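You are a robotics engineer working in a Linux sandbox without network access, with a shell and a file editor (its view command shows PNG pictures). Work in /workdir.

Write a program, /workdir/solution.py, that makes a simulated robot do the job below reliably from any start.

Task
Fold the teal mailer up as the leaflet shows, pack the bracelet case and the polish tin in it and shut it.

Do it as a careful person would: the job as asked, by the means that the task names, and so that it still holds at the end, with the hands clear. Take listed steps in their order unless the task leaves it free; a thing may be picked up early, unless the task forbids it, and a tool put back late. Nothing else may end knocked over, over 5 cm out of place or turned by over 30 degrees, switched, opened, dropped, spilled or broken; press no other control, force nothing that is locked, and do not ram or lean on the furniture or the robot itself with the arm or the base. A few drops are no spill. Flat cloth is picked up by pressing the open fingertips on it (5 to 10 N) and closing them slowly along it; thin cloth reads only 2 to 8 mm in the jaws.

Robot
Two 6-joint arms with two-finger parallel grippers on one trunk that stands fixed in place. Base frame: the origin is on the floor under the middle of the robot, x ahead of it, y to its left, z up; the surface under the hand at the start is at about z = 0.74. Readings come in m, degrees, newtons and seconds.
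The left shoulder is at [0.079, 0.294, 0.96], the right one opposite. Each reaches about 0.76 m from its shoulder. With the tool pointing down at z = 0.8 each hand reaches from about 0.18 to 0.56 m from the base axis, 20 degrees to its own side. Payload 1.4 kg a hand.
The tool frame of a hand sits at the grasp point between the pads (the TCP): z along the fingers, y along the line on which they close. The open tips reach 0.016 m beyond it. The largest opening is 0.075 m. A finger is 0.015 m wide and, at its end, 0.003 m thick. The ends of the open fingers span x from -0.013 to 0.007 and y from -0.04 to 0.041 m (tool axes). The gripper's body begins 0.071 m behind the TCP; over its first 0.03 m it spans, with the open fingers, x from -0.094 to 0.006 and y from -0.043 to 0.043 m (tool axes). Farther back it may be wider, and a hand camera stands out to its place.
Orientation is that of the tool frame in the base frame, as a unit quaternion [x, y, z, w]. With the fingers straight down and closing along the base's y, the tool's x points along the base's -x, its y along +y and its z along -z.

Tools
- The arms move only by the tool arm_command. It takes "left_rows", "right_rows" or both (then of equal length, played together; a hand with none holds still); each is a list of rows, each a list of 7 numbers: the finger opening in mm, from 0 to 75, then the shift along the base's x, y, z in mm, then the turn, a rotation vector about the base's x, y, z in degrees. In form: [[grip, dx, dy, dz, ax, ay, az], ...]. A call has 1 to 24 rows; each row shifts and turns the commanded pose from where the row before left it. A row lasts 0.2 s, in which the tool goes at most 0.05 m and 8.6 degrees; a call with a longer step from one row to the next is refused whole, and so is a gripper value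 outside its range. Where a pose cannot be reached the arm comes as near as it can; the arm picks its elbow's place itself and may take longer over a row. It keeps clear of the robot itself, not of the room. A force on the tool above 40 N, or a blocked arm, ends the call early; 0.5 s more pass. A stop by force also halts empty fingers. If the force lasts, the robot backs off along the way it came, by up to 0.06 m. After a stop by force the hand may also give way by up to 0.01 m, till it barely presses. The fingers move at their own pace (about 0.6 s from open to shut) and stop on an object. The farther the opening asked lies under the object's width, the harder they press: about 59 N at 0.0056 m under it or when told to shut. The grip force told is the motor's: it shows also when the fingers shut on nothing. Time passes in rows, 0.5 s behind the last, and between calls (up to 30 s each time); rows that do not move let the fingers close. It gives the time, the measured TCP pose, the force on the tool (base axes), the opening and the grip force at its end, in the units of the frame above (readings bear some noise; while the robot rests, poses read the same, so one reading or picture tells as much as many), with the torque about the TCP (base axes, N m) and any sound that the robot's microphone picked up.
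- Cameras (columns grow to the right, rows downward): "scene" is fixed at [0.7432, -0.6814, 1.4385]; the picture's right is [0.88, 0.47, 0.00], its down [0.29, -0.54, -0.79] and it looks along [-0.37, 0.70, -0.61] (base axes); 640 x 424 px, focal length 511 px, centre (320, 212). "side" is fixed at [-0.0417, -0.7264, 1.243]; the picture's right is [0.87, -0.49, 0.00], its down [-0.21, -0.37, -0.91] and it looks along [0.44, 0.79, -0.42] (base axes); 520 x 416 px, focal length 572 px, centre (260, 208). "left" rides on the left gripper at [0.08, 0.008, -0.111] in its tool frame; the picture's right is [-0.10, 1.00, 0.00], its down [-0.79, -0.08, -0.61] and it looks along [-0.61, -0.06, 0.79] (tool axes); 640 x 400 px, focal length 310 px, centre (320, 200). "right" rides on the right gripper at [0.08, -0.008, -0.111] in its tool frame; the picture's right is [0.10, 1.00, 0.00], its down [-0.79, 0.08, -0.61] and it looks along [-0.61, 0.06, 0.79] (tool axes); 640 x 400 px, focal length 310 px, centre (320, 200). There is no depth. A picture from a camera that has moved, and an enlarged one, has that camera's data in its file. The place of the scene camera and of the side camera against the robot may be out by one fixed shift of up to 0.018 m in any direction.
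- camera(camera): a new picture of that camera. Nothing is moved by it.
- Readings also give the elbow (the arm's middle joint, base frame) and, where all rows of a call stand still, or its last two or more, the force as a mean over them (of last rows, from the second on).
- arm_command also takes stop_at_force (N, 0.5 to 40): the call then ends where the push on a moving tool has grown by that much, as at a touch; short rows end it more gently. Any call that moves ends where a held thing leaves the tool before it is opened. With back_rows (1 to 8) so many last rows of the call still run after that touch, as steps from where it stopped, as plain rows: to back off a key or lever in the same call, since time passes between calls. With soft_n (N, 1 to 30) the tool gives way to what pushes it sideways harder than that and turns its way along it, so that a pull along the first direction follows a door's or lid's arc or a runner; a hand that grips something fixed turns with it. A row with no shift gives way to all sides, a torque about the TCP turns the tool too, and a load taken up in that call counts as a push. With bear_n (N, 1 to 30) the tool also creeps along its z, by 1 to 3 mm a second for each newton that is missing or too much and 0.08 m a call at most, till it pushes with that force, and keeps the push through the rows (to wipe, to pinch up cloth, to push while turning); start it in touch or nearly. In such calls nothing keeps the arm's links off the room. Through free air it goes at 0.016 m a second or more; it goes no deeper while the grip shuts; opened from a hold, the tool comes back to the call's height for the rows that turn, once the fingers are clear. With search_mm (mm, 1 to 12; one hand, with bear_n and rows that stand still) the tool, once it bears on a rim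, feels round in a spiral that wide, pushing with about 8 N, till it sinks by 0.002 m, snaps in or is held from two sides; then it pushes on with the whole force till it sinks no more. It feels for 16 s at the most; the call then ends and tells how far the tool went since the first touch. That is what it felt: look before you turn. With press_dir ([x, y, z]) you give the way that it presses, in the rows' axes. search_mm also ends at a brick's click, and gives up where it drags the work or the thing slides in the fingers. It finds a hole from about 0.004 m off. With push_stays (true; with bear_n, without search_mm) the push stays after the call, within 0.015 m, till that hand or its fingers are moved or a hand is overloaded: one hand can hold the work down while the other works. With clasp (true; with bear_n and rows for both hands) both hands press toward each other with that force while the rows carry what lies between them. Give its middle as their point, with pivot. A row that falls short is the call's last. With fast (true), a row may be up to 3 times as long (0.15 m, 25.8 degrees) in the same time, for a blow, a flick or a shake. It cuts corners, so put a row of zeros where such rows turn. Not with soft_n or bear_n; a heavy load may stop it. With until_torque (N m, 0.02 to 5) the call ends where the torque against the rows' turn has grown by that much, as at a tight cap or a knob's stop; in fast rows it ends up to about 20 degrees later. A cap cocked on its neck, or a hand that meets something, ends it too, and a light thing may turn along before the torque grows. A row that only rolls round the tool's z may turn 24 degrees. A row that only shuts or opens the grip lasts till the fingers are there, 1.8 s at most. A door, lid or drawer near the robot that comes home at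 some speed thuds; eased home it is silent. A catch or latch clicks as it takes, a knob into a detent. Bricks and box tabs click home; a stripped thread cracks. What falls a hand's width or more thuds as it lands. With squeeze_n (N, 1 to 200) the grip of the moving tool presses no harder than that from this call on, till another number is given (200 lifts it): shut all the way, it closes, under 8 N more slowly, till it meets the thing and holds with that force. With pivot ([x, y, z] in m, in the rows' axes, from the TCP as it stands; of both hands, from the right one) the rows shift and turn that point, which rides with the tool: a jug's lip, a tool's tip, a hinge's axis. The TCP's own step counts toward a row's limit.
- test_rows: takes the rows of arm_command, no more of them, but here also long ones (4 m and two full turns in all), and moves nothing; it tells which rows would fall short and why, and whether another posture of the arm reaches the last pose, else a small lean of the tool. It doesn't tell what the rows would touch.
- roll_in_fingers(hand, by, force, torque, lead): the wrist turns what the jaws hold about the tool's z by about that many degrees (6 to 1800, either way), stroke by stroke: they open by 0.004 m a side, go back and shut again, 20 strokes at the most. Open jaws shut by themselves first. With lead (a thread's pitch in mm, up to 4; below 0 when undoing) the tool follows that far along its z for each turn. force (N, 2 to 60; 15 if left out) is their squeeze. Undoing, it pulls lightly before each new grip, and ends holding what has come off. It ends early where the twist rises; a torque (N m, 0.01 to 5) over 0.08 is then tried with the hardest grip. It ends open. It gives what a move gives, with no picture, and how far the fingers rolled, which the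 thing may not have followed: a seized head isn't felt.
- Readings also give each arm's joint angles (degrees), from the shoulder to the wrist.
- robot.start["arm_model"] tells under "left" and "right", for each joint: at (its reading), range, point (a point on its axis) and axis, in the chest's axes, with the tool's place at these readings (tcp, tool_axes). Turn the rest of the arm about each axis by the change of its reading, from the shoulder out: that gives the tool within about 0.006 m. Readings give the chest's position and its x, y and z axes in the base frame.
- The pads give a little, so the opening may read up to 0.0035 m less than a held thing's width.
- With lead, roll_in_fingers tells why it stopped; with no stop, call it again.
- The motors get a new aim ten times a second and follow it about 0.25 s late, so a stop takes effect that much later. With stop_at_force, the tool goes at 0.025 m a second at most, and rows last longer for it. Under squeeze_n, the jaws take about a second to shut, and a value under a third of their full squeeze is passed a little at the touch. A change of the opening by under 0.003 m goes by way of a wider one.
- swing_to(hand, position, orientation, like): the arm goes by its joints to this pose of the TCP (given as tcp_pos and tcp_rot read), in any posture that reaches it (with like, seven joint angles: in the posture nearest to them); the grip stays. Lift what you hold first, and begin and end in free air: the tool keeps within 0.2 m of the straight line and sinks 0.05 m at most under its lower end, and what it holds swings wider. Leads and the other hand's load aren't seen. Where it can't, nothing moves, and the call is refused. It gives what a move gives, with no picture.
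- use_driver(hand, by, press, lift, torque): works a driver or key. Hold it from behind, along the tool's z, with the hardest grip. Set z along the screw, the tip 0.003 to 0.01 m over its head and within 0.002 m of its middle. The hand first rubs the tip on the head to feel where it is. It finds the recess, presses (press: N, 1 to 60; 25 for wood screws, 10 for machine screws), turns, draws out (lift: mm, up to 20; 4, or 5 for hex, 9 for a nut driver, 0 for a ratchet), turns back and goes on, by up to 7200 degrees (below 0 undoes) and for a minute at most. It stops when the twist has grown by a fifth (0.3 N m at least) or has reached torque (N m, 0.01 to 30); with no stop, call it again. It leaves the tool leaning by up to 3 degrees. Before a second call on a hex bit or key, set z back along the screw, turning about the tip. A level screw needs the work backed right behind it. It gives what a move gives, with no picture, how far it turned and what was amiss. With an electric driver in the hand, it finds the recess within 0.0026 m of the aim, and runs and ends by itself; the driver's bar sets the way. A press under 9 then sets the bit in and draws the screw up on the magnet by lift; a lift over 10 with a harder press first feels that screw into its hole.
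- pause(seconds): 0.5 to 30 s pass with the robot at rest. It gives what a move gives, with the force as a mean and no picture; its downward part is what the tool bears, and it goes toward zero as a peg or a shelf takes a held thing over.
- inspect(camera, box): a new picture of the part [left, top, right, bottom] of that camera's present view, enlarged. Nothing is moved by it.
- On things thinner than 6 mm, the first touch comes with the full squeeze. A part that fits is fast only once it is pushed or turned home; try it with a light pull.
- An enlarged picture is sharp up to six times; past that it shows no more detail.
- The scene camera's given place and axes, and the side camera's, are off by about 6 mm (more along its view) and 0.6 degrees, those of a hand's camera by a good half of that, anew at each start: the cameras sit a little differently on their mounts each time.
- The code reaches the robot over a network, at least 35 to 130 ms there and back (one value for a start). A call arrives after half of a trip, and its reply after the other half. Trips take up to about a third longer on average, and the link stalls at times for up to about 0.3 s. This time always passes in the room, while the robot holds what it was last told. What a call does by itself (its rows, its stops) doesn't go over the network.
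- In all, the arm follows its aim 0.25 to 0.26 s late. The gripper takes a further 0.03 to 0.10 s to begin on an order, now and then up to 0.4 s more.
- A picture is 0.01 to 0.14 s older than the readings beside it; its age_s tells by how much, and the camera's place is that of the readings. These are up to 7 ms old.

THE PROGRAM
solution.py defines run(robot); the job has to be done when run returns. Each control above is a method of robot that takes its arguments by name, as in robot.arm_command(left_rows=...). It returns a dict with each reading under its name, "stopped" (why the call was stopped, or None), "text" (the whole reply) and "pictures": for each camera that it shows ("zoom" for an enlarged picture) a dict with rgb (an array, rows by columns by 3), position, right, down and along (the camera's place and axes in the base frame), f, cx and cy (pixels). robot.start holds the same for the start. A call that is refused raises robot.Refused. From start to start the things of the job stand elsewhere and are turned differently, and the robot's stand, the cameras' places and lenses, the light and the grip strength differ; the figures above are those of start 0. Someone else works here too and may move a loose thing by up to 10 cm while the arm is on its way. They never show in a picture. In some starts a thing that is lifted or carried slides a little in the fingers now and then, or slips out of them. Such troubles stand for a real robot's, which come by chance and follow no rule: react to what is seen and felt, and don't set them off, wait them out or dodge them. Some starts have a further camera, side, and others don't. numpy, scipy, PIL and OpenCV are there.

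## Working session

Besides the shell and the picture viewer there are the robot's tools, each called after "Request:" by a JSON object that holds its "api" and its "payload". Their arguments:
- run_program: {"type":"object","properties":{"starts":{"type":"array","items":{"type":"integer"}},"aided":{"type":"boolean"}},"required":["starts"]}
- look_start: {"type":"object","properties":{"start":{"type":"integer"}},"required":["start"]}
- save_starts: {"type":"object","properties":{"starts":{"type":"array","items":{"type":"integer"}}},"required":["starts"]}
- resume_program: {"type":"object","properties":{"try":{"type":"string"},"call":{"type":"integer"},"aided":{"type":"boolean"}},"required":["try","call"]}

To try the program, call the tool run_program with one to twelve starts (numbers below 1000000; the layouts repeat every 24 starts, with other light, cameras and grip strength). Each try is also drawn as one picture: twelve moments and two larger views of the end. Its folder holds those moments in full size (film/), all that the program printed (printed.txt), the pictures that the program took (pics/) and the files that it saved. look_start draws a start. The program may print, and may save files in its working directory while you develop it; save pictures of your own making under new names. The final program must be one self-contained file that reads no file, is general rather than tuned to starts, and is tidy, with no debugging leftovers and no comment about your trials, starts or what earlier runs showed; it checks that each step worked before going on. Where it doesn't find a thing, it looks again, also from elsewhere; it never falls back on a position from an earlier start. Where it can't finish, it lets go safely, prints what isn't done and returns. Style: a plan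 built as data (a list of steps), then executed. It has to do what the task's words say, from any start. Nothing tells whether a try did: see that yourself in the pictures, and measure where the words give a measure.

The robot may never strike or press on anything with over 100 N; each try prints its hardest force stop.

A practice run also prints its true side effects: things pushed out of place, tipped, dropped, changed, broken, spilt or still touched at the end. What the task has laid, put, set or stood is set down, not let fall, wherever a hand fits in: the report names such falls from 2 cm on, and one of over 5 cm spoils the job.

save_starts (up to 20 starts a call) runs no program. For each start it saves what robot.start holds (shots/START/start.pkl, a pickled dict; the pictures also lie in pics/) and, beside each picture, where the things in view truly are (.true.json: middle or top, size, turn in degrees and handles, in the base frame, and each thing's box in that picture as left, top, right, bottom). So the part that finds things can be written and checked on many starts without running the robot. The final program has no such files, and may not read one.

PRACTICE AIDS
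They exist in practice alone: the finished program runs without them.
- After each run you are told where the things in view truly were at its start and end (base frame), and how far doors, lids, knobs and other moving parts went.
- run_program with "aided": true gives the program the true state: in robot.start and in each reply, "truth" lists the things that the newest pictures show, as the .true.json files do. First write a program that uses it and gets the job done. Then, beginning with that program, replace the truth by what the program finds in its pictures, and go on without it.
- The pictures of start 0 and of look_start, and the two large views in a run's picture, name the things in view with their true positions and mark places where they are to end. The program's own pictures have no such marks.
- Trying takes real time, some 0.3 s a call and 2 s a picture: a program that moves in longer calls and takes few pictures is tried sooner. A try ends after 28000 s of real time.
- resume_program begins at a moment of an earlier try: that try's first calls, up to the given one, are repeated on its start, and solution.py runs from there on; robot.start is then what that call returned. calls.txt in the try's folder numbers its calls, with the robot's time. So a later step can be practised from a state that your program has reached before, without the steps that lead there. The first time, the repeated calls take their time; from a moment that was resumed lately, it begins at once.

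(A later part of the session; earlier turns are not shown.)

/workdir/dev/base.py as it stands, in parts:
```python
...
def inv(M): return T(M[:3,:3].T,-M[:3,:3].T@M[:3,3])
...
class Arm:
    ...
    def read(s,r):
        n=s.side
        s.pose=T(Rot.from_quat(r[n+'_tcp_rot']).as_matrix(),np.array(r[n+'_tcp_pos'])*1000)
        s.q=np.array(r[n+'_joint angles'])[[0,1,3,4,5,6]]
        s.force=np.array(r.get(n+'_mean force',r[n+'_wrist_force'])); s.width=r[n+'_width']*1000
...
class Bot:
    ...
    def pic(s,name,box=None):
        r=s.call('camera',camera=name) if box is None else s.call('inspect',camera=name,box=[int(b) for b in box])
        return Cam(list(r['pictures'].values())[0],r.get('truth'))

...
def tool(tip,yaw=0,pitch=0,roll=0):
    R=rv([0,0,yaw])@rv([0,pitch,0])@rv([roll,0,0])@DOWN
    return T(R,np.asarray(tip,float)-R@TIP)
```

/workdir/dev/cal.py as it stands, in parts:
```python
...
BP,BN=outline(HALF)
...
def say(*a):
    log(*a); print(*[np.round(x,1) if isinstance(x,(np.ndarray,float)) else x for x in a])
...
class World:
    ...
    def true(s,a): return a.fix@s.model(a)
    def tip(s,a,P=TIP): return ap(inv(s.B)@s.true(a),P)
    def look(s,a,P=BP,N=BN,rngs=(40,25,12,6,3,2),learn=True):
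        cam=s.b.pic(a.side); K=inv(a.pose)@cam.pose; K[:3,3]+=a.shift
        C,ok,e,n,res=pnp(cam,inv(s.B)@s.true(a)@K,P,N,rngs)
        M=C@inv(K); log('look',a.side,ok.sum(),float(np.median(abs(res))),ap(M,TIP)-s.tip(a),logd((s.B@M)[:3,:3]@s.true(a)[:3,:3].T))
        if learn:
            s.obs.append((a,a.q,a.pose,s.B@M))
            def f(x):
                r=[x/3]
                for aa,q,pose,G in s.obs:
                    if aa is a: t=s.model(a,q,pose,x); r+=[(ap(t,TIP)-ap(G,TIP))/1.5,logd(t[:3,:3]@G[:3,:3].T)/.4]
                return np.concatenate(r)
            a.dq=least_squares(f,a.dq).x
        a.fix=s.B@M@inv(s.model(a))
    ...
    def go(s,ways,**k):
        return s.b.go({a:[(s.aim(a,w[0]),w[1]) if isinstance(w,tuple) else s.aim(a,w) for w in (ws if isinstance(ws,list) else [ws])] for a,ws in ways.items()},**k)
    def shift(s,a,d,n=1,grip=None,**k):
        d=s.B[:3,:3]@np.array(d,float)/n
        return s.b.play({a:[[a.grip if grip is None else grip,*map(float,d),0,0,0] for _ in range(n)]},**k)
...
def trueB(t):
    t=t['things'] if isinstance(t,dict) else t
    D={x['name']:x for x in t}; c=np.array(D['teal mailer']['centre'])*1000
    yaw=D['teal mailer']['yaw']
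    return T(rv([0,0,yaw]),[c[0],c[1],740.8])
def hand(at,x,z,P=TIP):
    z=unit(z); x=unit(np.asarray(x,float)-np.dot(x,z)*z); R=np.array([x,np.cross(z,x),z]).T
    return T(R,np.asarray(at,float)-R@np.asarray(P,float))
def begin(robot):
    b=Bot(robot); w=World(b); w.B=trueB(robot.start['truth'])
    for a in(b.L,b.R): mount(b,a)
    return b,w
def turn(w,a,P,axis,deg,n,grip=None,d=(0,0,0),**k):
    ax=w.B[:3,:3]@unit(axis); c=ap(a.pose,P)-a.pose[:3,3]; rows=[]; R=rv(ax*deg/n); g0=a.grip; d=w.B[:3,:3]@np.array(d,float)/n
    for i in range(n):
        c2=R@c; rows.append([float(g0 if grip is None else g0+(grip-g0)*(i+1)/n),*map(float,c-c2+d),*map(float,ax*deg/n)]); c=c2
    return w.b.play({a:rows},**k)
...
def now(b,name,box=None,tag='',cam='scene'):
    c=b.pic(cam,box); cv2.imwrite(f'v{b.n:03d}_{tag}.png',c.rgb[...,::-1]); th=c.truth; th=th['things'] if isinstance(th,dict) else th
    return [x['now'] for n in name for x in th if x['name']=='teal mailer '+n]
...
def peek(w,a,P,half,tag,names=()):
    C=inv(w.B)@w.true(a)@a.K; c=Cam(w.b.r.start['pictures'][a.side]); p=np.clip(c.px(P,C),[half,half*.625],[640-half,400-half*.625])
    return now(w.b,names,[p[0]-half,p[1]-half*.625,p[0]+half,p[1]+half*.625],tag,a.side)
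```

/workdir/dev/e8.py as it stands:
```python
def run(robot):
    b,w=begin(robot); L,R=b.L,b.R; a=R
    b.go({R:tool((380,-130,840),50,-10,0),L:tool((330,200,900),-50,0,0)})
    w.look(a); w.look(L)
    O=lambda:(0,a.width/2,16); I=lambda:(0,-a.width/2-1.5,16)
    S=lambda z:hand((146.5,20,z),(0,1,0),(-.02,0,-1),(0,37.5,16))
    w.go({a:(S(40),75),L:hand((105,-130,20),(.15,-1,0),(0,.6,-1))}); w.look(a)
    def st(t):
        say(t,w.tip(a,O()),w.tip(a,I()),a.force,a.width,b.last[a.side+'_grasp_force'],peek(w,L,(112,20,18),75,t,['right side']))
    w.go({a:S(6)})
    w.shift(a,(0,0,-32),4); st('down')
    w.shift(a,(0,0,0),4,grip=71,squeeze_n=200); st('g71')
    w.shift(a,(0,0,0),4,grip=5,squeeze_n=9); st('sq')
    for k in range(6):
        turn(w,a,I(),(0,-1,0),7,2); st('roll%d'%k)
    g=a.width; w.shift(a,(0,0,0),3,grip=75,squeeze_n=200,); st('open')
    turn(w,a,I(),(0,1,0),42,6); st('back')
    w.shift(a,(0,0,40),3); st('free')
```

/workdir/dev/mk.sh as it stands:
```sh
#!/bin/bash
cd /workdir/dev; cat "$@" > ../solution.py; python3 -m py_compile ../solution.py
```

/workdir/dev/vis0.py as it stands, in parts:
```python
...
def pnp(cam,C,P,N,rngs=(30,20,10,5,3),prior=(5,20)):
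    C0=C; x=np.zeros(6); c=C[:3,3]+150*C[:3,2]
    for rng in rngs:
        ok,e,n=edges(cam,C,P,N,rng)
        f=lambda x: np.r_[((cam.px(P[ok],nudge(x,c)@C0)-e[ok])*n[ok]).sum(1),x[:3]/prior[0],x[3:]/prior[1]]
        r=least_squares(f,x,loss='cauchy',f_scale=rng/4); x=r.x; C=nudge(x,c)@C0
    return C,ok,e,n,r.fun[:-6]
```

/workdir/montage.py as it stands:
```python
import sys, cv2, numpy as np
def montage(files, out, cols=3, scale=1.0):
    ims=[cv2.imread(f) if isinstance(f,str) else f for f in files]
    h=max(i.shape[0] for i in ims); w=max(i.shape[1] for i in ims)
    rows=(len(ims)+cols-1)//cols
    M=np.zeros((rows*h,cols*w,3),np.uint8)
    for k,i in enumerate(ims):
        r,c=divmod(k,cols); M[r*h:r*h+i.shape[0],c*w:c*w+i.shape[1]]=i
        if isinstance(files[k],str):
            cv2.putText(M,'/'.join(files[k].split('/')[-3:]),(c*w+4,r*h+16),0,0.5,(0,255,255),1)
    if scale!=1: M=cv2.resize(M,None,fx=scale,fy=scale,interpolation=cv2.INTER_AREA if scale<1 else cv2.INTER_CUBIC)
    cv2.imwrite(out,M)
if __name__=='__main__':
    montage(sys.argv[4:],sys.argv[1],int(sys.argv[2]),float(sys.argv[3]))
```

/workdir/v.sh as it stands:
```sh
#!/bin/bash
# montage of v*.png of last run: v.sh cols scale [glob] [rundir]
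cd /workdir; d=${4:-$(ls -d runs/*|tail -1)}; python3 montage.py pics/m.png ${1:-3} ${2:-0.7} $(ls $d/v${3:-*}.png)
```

Request:
{"api": "run_program", "payload": {"starts": [22], "aided": true}}

```text
start 22: the program ran to its end; ended at 24 s after 32 calls; force stops 0; side effects: none; picture: runs/016_start22/film.png
truly, at the start (base frame, m): teal mailer middle [0.39, -0.061, 0.741], turned -179.0 degrees; bracelet case middle [0.285, 0.264, 0.748], turned -115.0 degrees; teal mailer inside top [0.39, -0.062, 0.742], turned -179.0 degrees; polish tin middle [0.242, -0.418, 0.748], turned 7.0 degrees; teal mailer right lid wing middle [0.288, -0.248, 0.741], turned to 0.0 degrees (shut 90.0, open 0.0); teal mailer right front ear middle [0.275, 0.03, 0.741], turned to -0.0 degrees (shut 90.0, open 0.0); teal mailer lid middle [0.392, -0.243, 0.741], turned to -0.0 degrees (shut 90.0, open 0.0); teal mailer wall top middle [0.389, 0.063, 0.741], turned to -0.0 degrees (shut 90.0, open 0.0); teal mailer inner wall middle [0.388, 0.094, 0.741], turned to -0.0 degrees (shut 90.0, open 0.0); teal mailer front wall middle [0.389, 0.033, 0.741], turned to -0.0 degrees (shut 90.0, open 0.0); teal mailer back wall middle [0.391, -0.154, 0.741], turned to -0.0 degrees (shut 90.0, open 0.0); teal mailer right back ear middle [0.276, -0.153, 0.741], turned to 0.0 degrees (shut 90.0, open 0.0); teal mailer lid flap middle [0.392, -0.329, 0.741], turned to -0.0 degrees (shut 90.0, open 0.0); teal mailer right side middle [0.275, -0.062, 0.741], turned to -0.0 degrees (shut 90.0, open 0.0); teal mailer left lid wing middle [0.495, -0.246, 0.741], turned to 0.0 degrees (shut 90.0, open 0.0); teal mailer left back ear middle [0.505, -0.151, 0.741], turned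 to 0.0 degrees (shut 90.0, open 0.0)
truly, at the end (base frame, m): teal mailer middle [0.405, -0.061, 0.741], turned -180.0 degrees; bracelet case middle [0.285, 0.264, 0.748], turned -115.0 degrees; teal mailer inside top [0.405, -0.062, 0.742], turned -180.0 degrees; polish tin middle [0.242, -0.418, 0.748], turned 7.0 degrees; teal mailer right front ear middle [0.29, 0.031, 0.741], turned to 0.2 degrees (shut 90.0, open 0.0); teal mailer right side middle [0.29, -0.061, 0.741], turned to -0.0 degrees (shut 90.0, open 0.0); teal mailer right back ear middle [0.291, -0.152, 0.741], turned to 0.3 degrees (shut 90.0, open 0.0); teal mailer wall top middle [0.405, 0.063, 0.741], turned to -0.0 degrees (shut 90.0, open 0.0); teal mailer inner wall middle [0.405, 0.094, 0.741], turned to -0.0 degrees (shut 90.0, open 0.0); teal mailer front wall middle [0.405, 0.033, 0.741], turned to 0.1 degrees (shut 90.0, open 0.0); teal mailer back wall middle [0.405, -0.154, 0.741], turned to 0.0 degrees (shut 90.0, open 0.0); teal mailer right lid wing middle [0.302, -0.247, 0.741], turned to 0.0 degrees (shut 90.0, open 0.0); teal mailer lid middle [0.405, -0.243, 0.741], turned to -0.0 degrees (shut 90.0, open 0.0); teal mailer left front ear middle [0.519, 0.031, 0.741], turned to 0.1 degrees (shut 90.0, open 0.0); teal mailer left side middle [0.519, -0.06, 0.741], turned to 0.2 degrees (shut 90.0, open 0.0); teal mailer left back ear middle [0.519, -0.152, 0.741], turned to 0.6 degrees (shut 90.0, open 0.0)
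truly, parts that move: teal mailer right lid wing turns from 90 (shut) to 0 (open) degrees: 0 at the start, 0 to 0 on the way, 0 at the end; teal mailer right front ear turns from 90 (shut) to 0 (open) degrees: -0 at the start, -0 to 0.2 on the way, 0.2 at the end; teal mailer lid turns from 90 (shut) to 0 (open) degrees: -0 at the start, -0 to -0 on the way, -0 at the end; teal mailer wall top turns from 90 (shut) to 0 (open) degrees: -0 at the start, -0 to -0 on the way, -0 at the end; teal mailer inner wall turns from 90 (shut) to 0 (open) degrees: -0 at the start, -0 to -0 on the way, -0 at the end; teal mailer front wall turns from 90 (shut) to 0 (open) degrees: -0 at the start, -0 to 0.1 on the way, 0.1 at the end; teal mailer back wall turns from 90 (shut) to 0 (open) degrees: -0 at the start, -0 to -0 on the way, 0 at the end; teal mailer right back ear turns from 90 (shut) to 0 (open) degrees: 0 at the start, 0 to 0.3 on the way, 0.3 at the end
  [8] right hand out of reach, approached as far as the arm can: row 1 (row 1: the arm would meet the other arm; short by 0.005 m and 3.0 degrees)
  [9] right hand out of reach, approached as far as the arm can: row 3 (row 3: the arm would meet the other arm; short by 0.008 m and 0.0 degrees)
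down [156.4  13.5 -22.4] [ 80.4  18.6 -19.3] [0.4 0.2 0.3] 74.8 0.1 [-0.0]
g71 [154.5  13.7 -22.4] [ 82.3  18.7 -19.4] [-0.5 -0.7  0.7] 70.9 0.0 [-0.0]
sq [121.3  16.9 -23.3] [115.8  17.2 -23. ] [ 0.2  0.1 -0.1] 4.0 0.1 [-0.0]
  [15] right hand out of reach, approached as far as the arm can: row 1 (row 1: the arm would meet the other arm; short by 0.001 m and 4.0 degrees)
roll0 [121.3  16.9 -23.3] [115.8  17.2 -23. ] [-1.2 -1.   0.4] 4.0 0.0 [-0.0]
  [17] right hand out of reach, approached as far as the arm can: row 1 (row 1: the arm would meet the other arm; short by 0.001 m and 4.0 degrees)
roll1 [121.3  16.9 -23.3] [115.8  17.2 -23. ] [-0.2  0.  -0.1] 4.0 0.0 [-0.0]
  [19] right hand out of reach, approached as far as the arm can: row 1 (row 1: the arm would meet the other arm; short by 0.001 m and 4.0 degrees)
roll2 [121.3  16.9 -23.3] [115.8  17.2 -23. ] [ 0.1 -0.4 -0.4] 4.0 0.1 [-0.0]
  [21] right hand out of reach, approached as far as the arm can: row 1 (row 1: the arm would meet the other arm; short by 0.002 m and 4.0 degrees)
roll3 [121.3  16.9 -23.3] [115.8  17.2 -23. ] [ 0.3  0.5 -0.3] 4.0 0.1 [-0.0]
  [23] right hand out of reach, approached as far as the arm can: row 1 (row 1: the arm would meet the other arm; short by 0.001 m and 4.0 degrees)
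roll4 [121.3  16.9 -23.3] [115.8  17.2 -23. ] [-0.8  0.1  0.1] 4.0 0.1 [-0.0]
  [25] right hand out of reach, approached as far as the arm can: row 1 (row 1: the arm would meet the other arm; short by 0.001 m and 4.0 degrees)
roll5 [121.3  16.9 -23.3] [115.8  17.2 -23. ] [ 0.5  0.5 -0.2] 4.0 0.0 [-0.0]
open [156.5  14.7 -24.9] [ 80.6  19.9 -21.7] [ 0.6  0.5 -0.2] 74.7 0.1 [-0.0]
  [29] right hand out of reach, approached as far as the arm can: row 6 (row 6: the arm would meet the robot's body; short by 0.004 m and 5.0 degrees)
back [141.4  25.4 -45.2] [83.1 38.3  1.5] [-6.   1.7 15.8] 74.3 0.2 [-0.1]
free [142.9  28.8 -26.7] [83.4 43.1 18.8] [-1.4  0.6 -3.3] 74.8 0.1 [-0.0]
```

```bash
cd /workdir; head -12 runs/016_start22/log.txt; ./v.sh 3 0.5
```

```text
mount left [-1.6  1.3  0. ] [-0.  -0.3  0.   0.3]
mount right [-0.8 -1.4 -1.6] [-0.1  0.4  0.  -0.4]
look right 192 0.2 [-2.9  5.   1.7] [-1.8  0.2  4.1]
look left 272 0.1 [7.5 2.5 1. ] [-3.1  0.1  3.1]
look right 107 0.3 [ 12.2  -1.4 -53.6] [19.1 -1.8 -4.1]
down [156.4  13.5 -22.4] [ 80.4  18.6 -19.3] [0.4 0.2 0.3] 74.8 0.1 [-0.0]
g71 [154.5  13.7 -22.4] [ 82.3  18.7 -19.4] [-0.5 -0.7  0.7] 70.9 0.0 [-0.0]
sq [121.3  16.9 -23.3] [115.8  17.2 -23. ] [ 0.2  0.1 -0.1] 4.0 0.1 [-0.0]
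roll0 [121.3  16.9 -23.3] [115.8  17.2 -23. ] [-1.2 -1.   0.4] 4.0 0.0 [-0.0]
roll1 [121.3  16.9 -23.3] [115.8  17.2 -23. ] [-0.2  0.  -0.1] 4.0 0.0 [-0.0]
roll2 [121.3  16.9 -23.3] [115.8  17.2 -23. ] [ 0.1 -0.4 -0.4] 4.0 0.1 [-0.0]
roll3 [121.3  16.9 -23.3] [115.8  17.2 -23. ] [ 0.3  0.5 -0.3] 4.0 0.1 [-0.0]
```

View /workdir/pics/m.png

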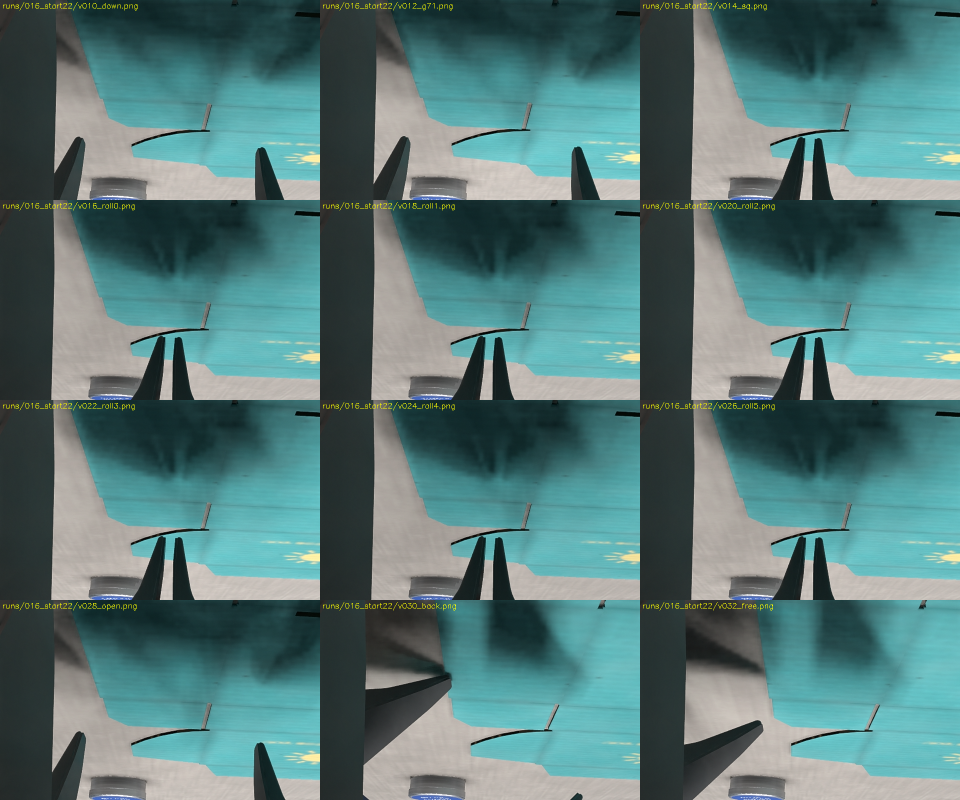

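```bash
cd /workdir/dev; python3 - <<'EOF'
s=open('cal.py').read()
s=s.replace("def look(s,a,P=BP,N=BN,rngs=(40,25,12,6,3,2),learn=True):\n","def look(s,a,P=BP,N=BN,learn=True):\n        first=not any(o[0] is a for o in s.obs); rngs=(40,25,12,6,3,2) if first else (14,8,5,3,2)\n")
s=s.replace("pnp(cam,inv(s.B)@s.true(a)@K,P,N,rngs)","pnp(cam,inv(s.B)@s.true(a)@K,P,N,rngs,(5,20) if first else (.4,1.5))")
s=s.replace("c.rgb[...,::-1]); th=c.truth","c.rgb[::-1,::-1,::-1] if cam in('left','right') else c.rgb[...,::-1]); th=c.truth")
open('cal.py','w').write(s)
s=open('e8.py').read()
s=s.replace("hand((105,-130,20),(.15,-1,0),(0,.6,-1))","hand((105,-200,15),(.15,-1,0),(0,.6,-1))").replace("(112,20,18),75","(112,20,18),55").replace("tool((330,200,900),-50,0,0)","tool((330,230,900),-50,0,0)")
open('e8.py','w').write(s)
EOF
./mk.sh base.py vis0.py cal.py e8.py
```

```text
(no output)
```

Request:
{"api": "run_program", "payload": {"starts": [22], "aided": true}}

```text
start 22: the program ran to its end; ended at 27 s after 32 calls; force stops 0; side effects: none; picture: runs/017_start22/film.png
truly, at the start (base frame, m): teal mailer middle [0.39, -0.061, 0.741], turned -179.0 degrees; bracelet case middle [0.285, 0.264, 0.748], turned -115.0 degrees; teal mailer inside top [0.39, -0.062, 0.742], turned -179.0 degrees; polish tin middle [0.242, -0.418, 0.748], turned 7.0 degrees; teal mailer right lid wing middle [0.288, -0.248, 0.741], turned to 0.0 degrees (shut 90.0, open 0.0); teal mailer right front ear middle [0.275, 0.03, 0.741], turned to -0.0 degrees (shut 90.0, open 0.0); teal mailer lid middle [0.392, -0.243, 0.741], turned to -0.0 degrees (shut 90.0, open 0.0); teal mailer wall top middle [0.389, 0.063, 0.741], turned to -0.0 degrees (shut 90.0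, open 0.0); teal mailer inner wall middle [0.388, 0.094, 0.741], turned to -0.0 degrees (shut 90.0, open 0.0); teal mailer front wall middle [0.389, 0.033, 0.741], turned to -0.0 degrees (shut 90.0, open 0.0); teal mailer back wall middle [0.391, -0.154, 0.741], turned to -0.0 degrees (shut 90.0, open 0.0); teal mailer right back ear middle [0.276, -0.153, 0.741], turned to 0.0 degrees (shut 90.0, open 0.0); teal mailer lid flap middle [0.392, -0.329, 0.741], turned to -0.0 degrees (shut 90.0, open 0.0); teal mailer right side middle [0.275, -0.062, 0.741], turned to -0.0 degrees (shut 90.0, open 0.0); teal mailer left lid wing middle [0.495, -0.246, 0.741], turned to 0.0 degrees (shut 90.0, open 0.0); teal mailer left back ear middle [0.505, -0.151, 0.741], turned to 0.0 degrees (shut 90.0, open 0.0)
truly, at the end (base frame, m): teal mailer middle [0.369, -0.06, 0.741], turned -179.0 degrees; bracelet case middle [0.285, 0.264, 0.748], turned -115.0 degrees; teal mailer inside top [0.369, -0.061, 0.742], turned -179.0 degrees; polish tin middle [0.242, -0.418, 0.748], turned 7.0 degrees; teal mailer right side middle [0.255, -0.062, 0.741], turned to 0.7 degrees (shut 90.0, open 0.0); teal mailer right back ear middle [0.257, -0.154, 0.741], turned to 0.1 degrees (shut 90.0, open 0.0); teal mailer inner wall middle [0.366, 0.094, 0.741], turned to 0.0 degrees (shut 90.0, open 0.0); teal mailer right front ear middle [0.253, 0.029, 0.741], turned to 0.1 degrees (shut 90.0, open 0.0); teal mailer wall top middle [0.367, 0.064, 0.741], turned to 0.0 degrees (shut 90.0, open 0.0); teal mailer back wall middle [0.371, -0.153, 0.741], turned to 0.0 degrees (shut 90.0, open 0.0); teal mailer front wall middle [0.368, 0.033, 0.741], turned to -0.0 degrees (shut 90.0, open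 0.0); teal mailer right lid wing middle [0.269, -0.248, 0.741], turned to 0.0 degrees (shut 90.0, open 0.0); teal mailer lid middle [0.373, -0.243, 0.741], turned to -0.0 degrees (shut 90.0, open 0.0); teal mailer left side middle [0.484, -0.058, 0.741], turned to 0.2 degrees (shut 90.0, open 0.0); teal mailer left front ear middle [0.482, 0.034, 0.741], turned to 0.2 degrees (shut 90.0, open 0.0); teal mailer left back ear middle [0.485, -0.15, 0.741], turned to 0.1 degrees (shut 90.0, open 0.0)
truly, parts that move: teal mailer right lid wing turns from 90 (shut) to 0 (open) degrees: 0 at the start, 0 to 0 on the way, 0 at the end; teal mailer right front ear turns from 90 (shut) to 0 (open) degrees: -0 at the start, -0 to 0.1 on the way, 0.1 at the end; teal mailer lid turns from 90 (shut) to 0 (open) degrees: -0 at the start, -0.1 to -0 on the way, -0 at the end; teal mailer wall top turns from 90 (shut) to 0 (open) degrees: -0 at the start, -0 to -0 on the way, 0 at the end; teal mailer inner wall turns from 90 (shut) to 0 (open) degrees: -0 at the start, -0 to -0 on the way, 0 at the end; teal mailer front wall turns from 90 (shut) to 0 (open) degrees: -0 at the start, -0 to 0.2 on the way, -0 at the end; teal mailer back wall turns from 90 (shut) to 0 (open) degrees: -0 at the start, -0 to 0.2 on the way, 0 at the end; teal mailer right back ear turns from 90 (shut) to 0 (open) degrees: 0 at the start, 0 to 0.1 on the way, 0.1 at the end
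down [146.2  20.1   0.2] [70.4 20.5  1.8] [-5.5 -3.  19.7] 74.4 0.0 [0.1]
g71 [145.1  20.1   0.2] [72.  20.3  1.8] [-5.  -2.8 20.4] 71.6 5.3 [0.1]
sq [144.3  20.1   0.3] [73.2 20.4  1.8] [-4.4 -1.4 19.9] 69.6 6.0 [0.0]
roll0 [144.1  20.3   7.2] [73.2 20.6  1.5] [-5.2  0.1 16.8] 69.7 4.7 [7.3]
roll1 [132.2  19.4  13.7] [74.7 20.2  1.9] [ 0.5  2.3 14.2] 57.2 0.1 [0.1]
roll2 [116.1  19.7  14.2] [78.6 20.4  2.2] [-2.3 -2.5 12.2] 37.9 0.1 [0.1]
roll3 [102.9  19.1  10.5] [87.  19.2  3.2] [-0.7 -3.  10. ] 16.0 0.1 [0.1]
roll4 [97.9 19.4  6.5] [93.5 19.4  3.8] [-0.2 -1.1  6.6] 3.7 0.1 [0.1]
roll5 [106.   19.6   8.3] [102.   19.7   5. ] [3.9 0.6 4.5] 3.7 0.2 [0.1]
open [150.3  16.6  57.6] [98.8 21.2  2.6] [1.  2.1 9.5] 74.0 0.0 [0.2]
back [172.2  17.    4.7] [97.1 18.8  1.6] [-7.9  2.3 27.6] 73.7 0.0 [0.6]
free [160.5  17.9   8.4] [84.2 18.2  7.8] [ 1.7  3.5 -0.5] 74.8 0.1 [0.7]
```

```bash
cd /workdir; head -5 $(ls -d runs/*|tail -1)/log.txt; ./v.sh 3 0.6
```

```text
mount left [-1.6  1.3  0. ] [-0.  -0.3  0.   0.3]
mount right [-0.8 -1.4 -1.6] [-0.1  0.4  0.  -0.4]
look right 192 0.1 [-3.1  5.2  1.9] [-1.9  0.2  4.1]
look left 269 0.1 [7.2 2.4 1.3] [-3.1 -0.3  3.1]
look right 97 0.1 [-0.3  4.2 -0.5] [-0.2 -0.1 -0.1]
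```

View /workdir/pics/m.png

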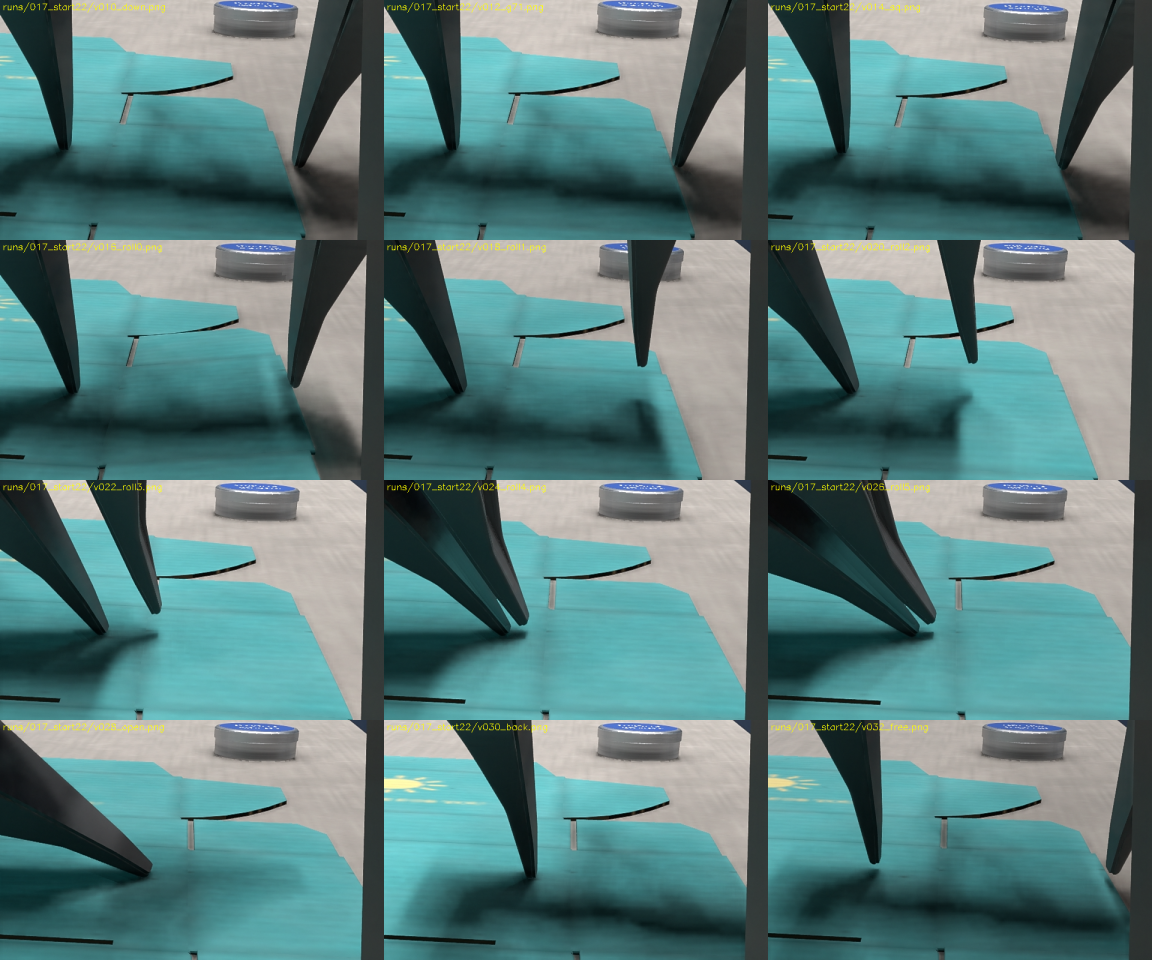

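```bash
cd /workdir/dev; cat >> cal.py <<'EOF'
def resync(w):
    c=w.b.pic('scene'); w.B=trueB(c.truth)
    for a in w.b.arms.values(): a.cmd=a.pose.copy() if False else a.cmd
EOF
cat > e8.py <<'EOF'
def run(robot):
    b,w=begin(robot); L,R=b.L,b.R; a=R
    b.go({R:tool((380,-130,840),50,-10,0),L:tool((330,230,900),-50,0,0)})
    w.look(a); w.look(L)
    O=lambda:(0,a.width/2,16); I=lambda:(0,-a.width/2-1.5,16)
    S=lambda z:hand((146.,20,z),(0,1,0),(-.02,0,-1),(0,37.5,16))
    w.go({a:(S(40),75),L:hand((105,-200,15),(.15,-1,0),(0,.6,-1))}); w.look(a)
    def st(t):
        r=peek(w,L,(112,20,18),55,t,['right side'])
        say(t,w.tip(a,O()),w.tip(a,I()),a.force,a.width,b.last[a.side+'_grasp_force'],r); return r[0]
    for over,g0,steps in((36,68,[(7,67),(7,66),(7,65),(7,64),(7,63)]),(45,68,[(21,64),(14,62)])):
        w.go({a:S(6)})
        w.shift(a,(0,0,-over),4)
        w.shift(a,(0,0,0),3,grip=g0); st('seat')
        for d,g in steps:
            turn(w,a,I(),(0,-1,0),d,d//7,grip=g)
            if st('roll')<2: break
        w.shift(a,(0,0,0),3,grip=75); st('open')
        w.shift(a,(0,0,60),3); resync(w); w.go({a:S(40)}); st('free')
EOF
./mk.sh base.py vis0.py cal.py e8.py
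```

```text
(no output)
```

Request:
{"api": "run_program", "payload": {"starts": [22], "aided": true}}

```text
start 22: the program ran to its end; ended at 30 s after 41 calls; force stops 0; side effects: none; picture: runs/018_start22/film.png
truly, at the start (base frame, m): teal mailer middle [0.39, -0.061, 0.741], turned -179.0 degrees; bracelet case middle [0.285, 0.264, 0.748], turned -115.0 degrees; teal mailer inside top [0.39, -0.062, 0.742], turned -179.0 degrees; polish tin middle [0.242, -0.418, 0.748], turned 7.0 degrees; teal mailer right lid wing middle [0.288, -0.248, 0.741], turned to 0.0 degrees (shut 90.0, open 0.0); teal mailer right front ear middle [0.275, 0.03, 0.741], turned to -0.0 degrees (shut 90.0, open 0.0); teal mailer lid middle [0.392, -0.243, 0.741], turned to -0.0 degrees (shut 90.0, open 0.0); teal mailer wall top middle [0.389, 0.063, 0.741], turned to -0.0 degrees (shut 90.0, open 0.0); teal mailer inner wall middle [0.388, 0.094, 0.741], turned to -0.0 degrees (shut 90.0, open 0.0); teal mailer front wall middle [0.389, 0.033, 0.741], turned to -0.0 degrees (shut 90.0, open 0.0); teal mailer back wall middle [0.391, -0.154, 0.741], turned to -0.0 degrees (shut 90.0, open 0.0); teal mailer right back ear middle [0.276, -0.153, 0.741], turned to 0.0 degrees (shut 90.0, open 0.0); teal mailer lid flap middle [0.392, -0.329, 0.741], turned to -0.0 degrees (shut 90.0, open 0.0); teal mailer right side middle [0.275, -0.062, 0.741], turned to -0.0 degrees (shut 90.0, open 0.0); teal mailer left lid wing middle [0.495, -0.246, 0.741], turned to 0.0 degrees (shut 90.0, open 0.0); teal mailer left back ear middle [0.505, -0.151, 0.741], turned to 0.0 degrees (shut 90.0, open 0.0)
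truly, at the end (base frame, m): teal mailer middle [0.389, -0.06, 0.741], turned -180.0 degrees; bracelet case middle [0.285, 0.264, 0.748], turned -115.0 degrees; teal mailer inside top [0.389, -0.062, 0.742], turned -180.0 degrees; polish tin middle [0.242, -0.418, 0.748], turned 7.0 degrees; teal mailer right side middle [0.275, -0.061, 0.748], turned to 13.3 degrees (shut 90.0, open 0.0); teal mailer right back ear middle [0.276, -0.153, 0.748], turned to 0.2 degrees (shut 90.0, open 0.0); teal mailer inner wall middle [0.387, 0.094, 0.741], turned to -0.0 degrees (shut 90.0, open 0.0); teal mailer right front ear middle [0.274, 0.03, 0.748], turned to 0.1 degrees (shut 90.0, open 0.0); teal mailer wall top middle [0.388, 0.064, 0.741], turned to -0.0 degrees (shut 90.0, open 0.0); teal mailer back wall middle [0.389, -0.154, 0.741], turned to 0.0 degrees (shut 90.0, open 0.0); teal mailer front wall middle [0.388, 0.033, 0.741], turned to 0.2 degrees (shut 90.0, open 0.0); teal mailer right lid wing middle [0.286, -0.247, 0.741], turned to 0.0 degrees (shut 90.0, open 0.0); teal mailer lid middle [0.39, -0.243, 0.741], turned to -0.0 degrees (shut 90.0, open 0.0); teal mailer left side middle [0.503, -0.06, 0.741], turned to 0.0 degrees (shut 90.0, open 0.0); teal mailer left back ear middle [0.504, -0.151, 0.741], turned to 0.1 degrees (shut 90.0, open 0.0); teal mailer left front ear middle [0.502, 0.032, 0.741], turned to 0.1 degrees (shut 90.0, open 0.0)
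truly, parts that move: teal mailer right lid wing turns from 90 (shut) to 0 (open) degrees: 0 at the start, 0 to 0 on the way, 0 at the end; teal mailer right front ear turns from 90 (shut) to 0 (open) degrees: -0 at the start, -0 to 0.1 on the way, 0.1 at the end; teal mailer lid turns from 90 (shut) to 0 (open) degrees: -0 at the start, -0.2 to -0 on the way, -0 at the end; teal mailer wall top turns from 90 (shut) to 0 (open) degrees: -0 at the start, -0 to -0 on the way, -0 at the end; teal mailer inner wall turns from 90 (shut) to 0 (open) degrees: -0 at the start, -0 to -0 on the way, -0 at the end; teal mailer front wall turns from 90 (shut) to 0 (open) degrees: -0 at the start, -0 to 0.3 on the way, 0.2 at the end; teal mailer back wall turns from 90 (shut) to 0 (open) degrees: -0 at the start, -0 to 0.2 on the way, 0 at the end; teal mailer right back ear turns from 90 (shut) to 0 (open) degrees: 0 at the start, 0 to 0.2 on the way, 0.2 at the end
seat [143.4  20.8  -0.2] [71.4 21.   1.2] [-4.6 -2.  22.6] 70.6 11.1 [0.1]
roll [143.   21.3   7.2] [72.3 21.7  1.1] [-7.9 -2.2 19.5] 69.4 12.3 [7.7]
roll [141.6  21.5  16.5] [73.3 22.   1.6] [-4.2 -0.8 15.3] 68.4 8.3 [16.5]
roll [137.3  21.4  23.7] [74.7 22.6  1.5] [-2.8 -1.2 14.8] 65.0 0.0 [2.6]
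roll [133.8  20.7  31.5] [75.4 22.6  2. ] [-2.5 -1.7 13.2] 64.0 0.1 [2.6]
roll [130.   20.9  38.8] [77.3 23.   2.7] [-0.2 -0.2 12.7] 62.4 0.0 [2.6]
open [138.5  19.5  46.7] [77.  22.6  2.3] [-0.3  0.  12.4] 74.4 0.1 [2.7]
free [146.1  19.   39.2] [69.3 18.8 40.3] [ 2.8  3.8 -0.8] 75.3 0.0 [2.7]
seat [143.3  19.1  -0.5] [71.9 19.2  1. ] [-4.3 -1.5 28.2] 70.0 11.1 [2.7]
roll [138.4  20.6  24. ] [74.5 20.8  1.3] [-1.4  1.2 17. ] 66.3 9.2 [28.1]
roll [129.7  19.1  37.9] [77.2 20.9  2.2] [ 0.9  1.5 11.9] 62.0 0.1 [13.3]
open [139.4  19.7  49.3] [77.7 22.8  4.9] [0.  0.4 2.1] 74.6 0.0 [13.3]
free [144.4  21.3  39.1] [68.3 21.3 40. ] [ 2.5  3.5 -1. ] 74.6 0.0 [13.3]
```

```bash
cd /workdir; ./v.sh 4 0.45
```

```text
(no output)
```

View /workdir/pics/m.png

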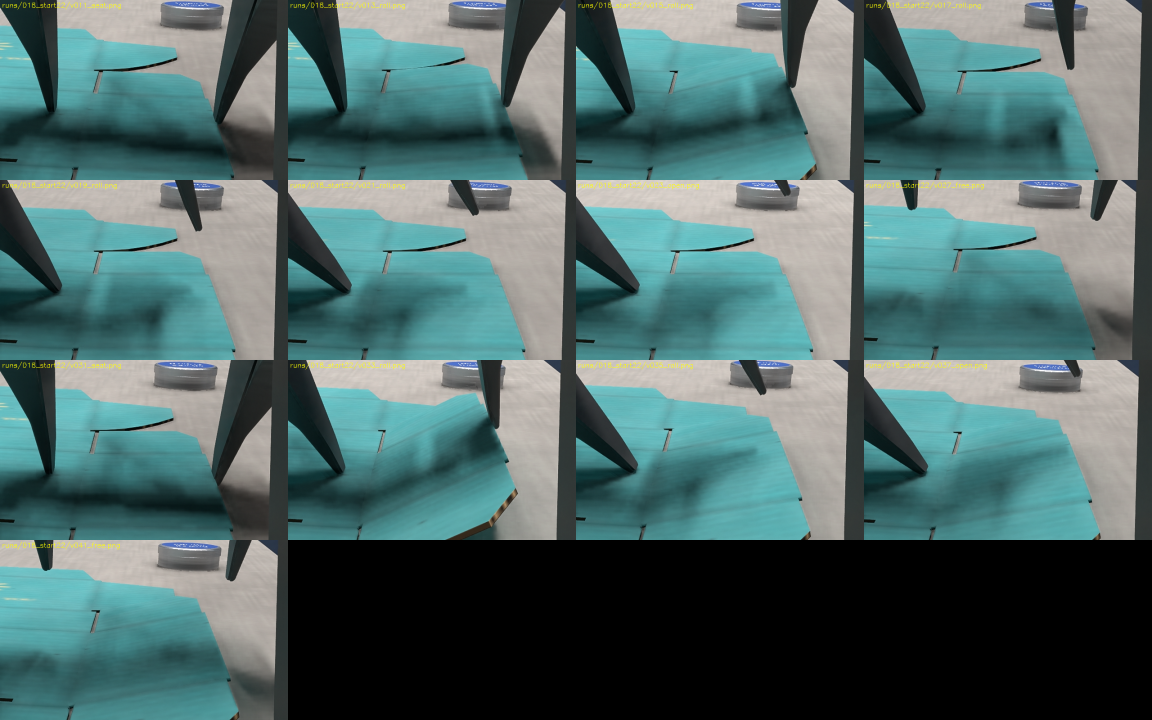

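```bash
cd /workdir/dev; cat > e9.py <<'EOF'
def run(robot):
    b,w=begin(robot); L,R=b.L,b.R; a=R
    b.go({R:tool((380,-130,840),50,-10,0),L:tool((330,230,900),-50,0,0)})
    w.look(a); w.look(L)
    O=lambda:(0,a.width/2,16); I=lambda:(0,-a.width/2-1.5,16)
    S=lambda z,u=146,g=75:hand((u,20,z),(0,1,0),(-.02,0,-1),(0,g/2,16))
    w.go({a:(S(40),75),L:hand((105,-200,15),(.15,-1,0),(0,.6,-1))}); w.look(a)
    def st(t):
        r=peek(w,L,(100,20,30),65,t,['right side'])
        say(t,w.tip(a,O()),w.tip(a,I()),a.force,a.width,b.last[a.side+'_grasp_force'],r); return r[0]
    th=0
    for k,roll in enumerate((24,40,32,24)):
        e=86+57*np.cos(np.radians(th))+(3 if k==0 else 7); g=min(75,e-72)
        w.go({a:[(S(65,e,g),g),S(6,e,g)]},squeeze_n=200)
        w.shift(a,(0,0,-40),4)
        w.shift(a,(0,0,0),5,grip=0,squeeze_n=17); st('seat')
        turn(w,a,I(),(0,-1,0),roll,roll//8,d=(0,0,-roll/4)); st('roll')
        w.shift(a,(0,0,0),4,grip=min(75,a.width+20),squeeze_n=200);
        w.shift(a,(0,0,40),2); w.shift(a,(0,0,50),2,grip=75); th=st('free'); resync(w)
        if th>55: break
    w.go({a:[(S(65,83+50,50),50),S(6,83+50,50)]},squeeze_n=200); w.shift(a,(0,0,-25),3); st('down')
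    w.shift(a,(24,0,0),1) if False else None
    w.shift(a,(-23,0,0),6,grip=4); w.shift(a,(0,0,0),4,grip=0,squeeze_n=20); st('shut')
    for r in(16,16):
        turn(w,a,I(),(0,-1,0),r,2); st('over'); 
    w.shift(a,(0,0,0),4,grip=30,squeeze_n=200); st('open')
    w.shift(a,(-30,0,90),4); st('free'); robot.pause(seconds=20); st('later')
EOF
./mk.sh base.py vis0.py cal.py e9.py
```

```text
(no output)
```

Request:
{"api": "run_program", "payload": {"starts": [22], "aided": true}}

```text
start 22: the program ran to its end; ended at 97 s after 67 calls; force stops 0; side effects: none; picture: runs/019_start22/film.png
truly, at the start (base frame, m): teal mailer middle [0.39, -0.061, 0.741], turned -179.0 degrees; bracelet case middle [0.285, 0.264, 0.748], turned -115.0 degrees; teal mailer inside top [0.39, -0.062, 0.742], turned -179.0 degrees; polish tin middle [0.242, -0.418, 0.748], turned 7.0 degrees; teal mailer right lid wing middle [0.288, -0.248, 0.741], turned to 0.0 degrees (shut 90.0, open 0.0); teal mailer right front ear middle [0.275, 0.03, 0.741], turned to -0.0 degrees (shut 90.0, open 0.0); teal mailer lid middle [0.392, -0.243, 0.741], turned to -0.0 degrees (shut 90.0, open 0.0); teal mailer wall top middle [0.389, 0.063, 0.741], turned to -0.0 degrees (shut 90.0, open 0.0); teal mailer inner wall middle [0.388, 0.094, 0.741], turned to -0.0 degrees (shut 90.0, open 0.0); teal mailer front wall middle [0.389, 0.033, 0.741], turned to -0.0 degrees (shut 90.0, open 0.0); teal mailer back wall middle [0.391, -0.154, 0.741], turned to -0.0 degrees (shut 90.0, open 0.0); teal mailer right back ear middle [0.276, -0.153, 0.741], turned to 0.0 degrees (shut 90.0, open 0.0); teal mailer lid flap middle [0.392, -0.329, 0.741], turned to -0.0 degrees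 (shut 90.0, open 0.0); teal mailer right side middle [0.275, -0.062, 0.741], turned to -0.0 degrees (shut 90.0, open 0.0); teal mailer left lid wing middle [0.495, -0.246, 0.741], turned to 0.0 degrees (shut 90.0, open 0.0); teal mailer left back ear middle [0.505, -0.151, 0.741], turned to 0.0 degrees (shut 90.0, open 0.0)
truly, at the end (base frame, m): teal mailer middle [0.398, -0.065, 0.741], turned 179.0 degrees; bracelet case middle [0.285, 0.264, 0.748], turned -115.0 degrees; teal mailer inside top [0.398, -0.066, 0.742], turned 179.0 degrees; polish tin middle [0.242, -0.418, 0.748], turned 7.0 degrees; teal mailer right side middle [0.284, -0.063, 0.746], turned to 9.5 degrees (shut 90.0, open 0.0); teal mailer right back ear middle [0.282, -0.154, 0.746], turned to 0.8 degrees (shut 90.0, open 0.0); teal mailer right front ear middle [0.286, 0.029, 0.746], turned to 0.2 degrees (shut 90.0, open 0.0); teal mailer inner wall middle [0.401, 0.089, 0.741], turned to -0.0 degrees (shut 90.0, open 0.0); teal mailer back wall middle [0.396, -0.158, 0.741], turned to 0.0 degrees (shut 90.0, open 0.0); teal mailer front wall middle [0.4, 0.028, 0.741], turned to 0.0 degrees (shut 90.0, open 0.0); teal mailer wall top middle [0.401, 0.059, 0.741], turned to -0.0 degrees (shut 90.0, open 0.0); teal mailer right lid wing middle [0.29, -0.249, 0.741], turned to 0.6 degrees (shut 90.0, open 0.0); teal mailer left side middle [0.512, -0.068, 0.741], turned to 0.3 degrees (shut 90.0, open 0.0); teal mailer lid middle [0.394, -0.248, 0.741], turned to -0.0 degrees (shut 90.0, open 0.0); teal mailer left back ear middle [0.51, -0.159, 0.741], turned to 0.1 degrees (shut 90.0, open 0.0); teal mailer left front ear middle [0.514, 0.024, 0.741], turned to 0.2 degrees (shut 90.0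, open 0.0)
truly, parts that move: teal mailer right lid wing turns from 90 (shut) to 0 (open) degrees: 0 at the start, 0 to 0.6 on the way, 0.6 at the end; teal mailer right front ear turns from 90 (shut) to 0 (open) degrees: -0 at the start, -0 to 0.2 on the way, 0.2 at the end; teal mailer lid turns from 90 (shut) to 0 (open) degrees: -0 at the start, -0.2 to -0 on the way, -0 at the end; teal mailer wall top turns from 90 (shut) to 0 (open) degrees: -0 at the start, -0.1 to -0 on the way, -0 at the end; teal mailer inner wall turns from 90 (shut) to 0 (open) degrees: -0 at the start, -0 to -0 on the way, -0 at the end; teal mailer front wall turns from 90 (shut) to 0 (open) degrees: -0 at the start, -0 to 0.2 on the way, 0 at the end; teal mailer back wall turns from 90 (shut) to 0 (open) degrees: -0 at the start, -0 to 0.2 on the way, 0 at the end; teal mailer right back ear turns from 90 (shut) to 0 (open) degrees: 0 at the start, 0 to 0.8 on the way, 0.8 at the end
seat [143.   17.4  -0.5] [72.1 17.7  1. ] [-4.7 -0.7 25.7] 69.4 14.4 [0.1]
roll [124.6  17.3  21. ] [75.3 18.1  1.3] [-0.5 -0.7 19. ] 51.6 0.0 [2.2]
free [145.4  19.7  76.5] [75.3 21.1 45.6] [-1.4 -1.2 -3.1] 75.1 0.0 [2.4]
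seat [147.   19.   -0.4] [79.8 18.9  1.1] [-4.7 -0.9 25.7] 65.7 14.3 [2.4]
roll [130.9  19.2  39.1] [88.4 21.1  1.8] [-0.6 -1.1 14.6] 55.0 0.0 [17.5]
free [138.   18.9  90.1] [79.2 20.  41.2] [ 4.1  2.2 -1.8] 74.9 0.1 [17.5]
seat [143.   18.2  -0.3] [75.9 18.2  1.1] [-4.2 -0.  25.9] 65.6 14.4 [17.4]
roll [129.9  18.9  30.5] [85.2 20.   1.8] [-2.1 -1.1 18.4] 51.7 13.8 [52.1]
free [139.1  19.5  82.6] [73.7 20.6 42.4] [ 4.4  3.4 -0.7] 75.2 0.0 [24.4]
seat [142.4  20.3  -0.2] [76.6 20.2  1. ] [-4.2  0.2 25.7] 64.3 13.6 [24.4]
roll [133.2  21.3  24.9] [78.  21.9  1.1] [-1.2 -1.4 19.6] 58.6 6.3 [56.6]
free [145.6  19.2  75.4] [76.2 20.1 44.4] [ 0.  -0.5 -1.9] 74.5 0.0 [25.2]
down [132.4  17.2   2.2] [81.2 17.2  2.7] [-2.9 -3.1 17.6] 49.7 1.2 [0.5]
shut [102.7  17.6   2.1] [101.1  17.6   2.1] [-5.6  0.5 15.3] 0.1 34.2 [0.2]
over [103.3  18.5   2.3] [101.8  18.5   1.7] [-4.2 -2.7  8.9] 0.1 33.6 [0.2]
over [104.7  19.7   3.4] [103.4  19.7   2.5] [-4.  -2.2  7. ] 0.1 34.1 [0.2]
open [127.1  17.6  21.3] [102.9  19.4   2.2] [-3.1  1.   9.4] 29.4 0.1 [0.2]
free [73.2 18.5 77.1] [46.6 18.8 60.7] [-5.7 -3.1  0.4] 29.8 0.1 [9.5]
later [73.2 18.5 77.1] [46.6 18.8 60.7] [-5.7 -3.1  0.4] 29.8 0.1 [9.5]
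```

```bash
cd /workdir; ./v.sh 5 0.4
```

```text
(no output)
```

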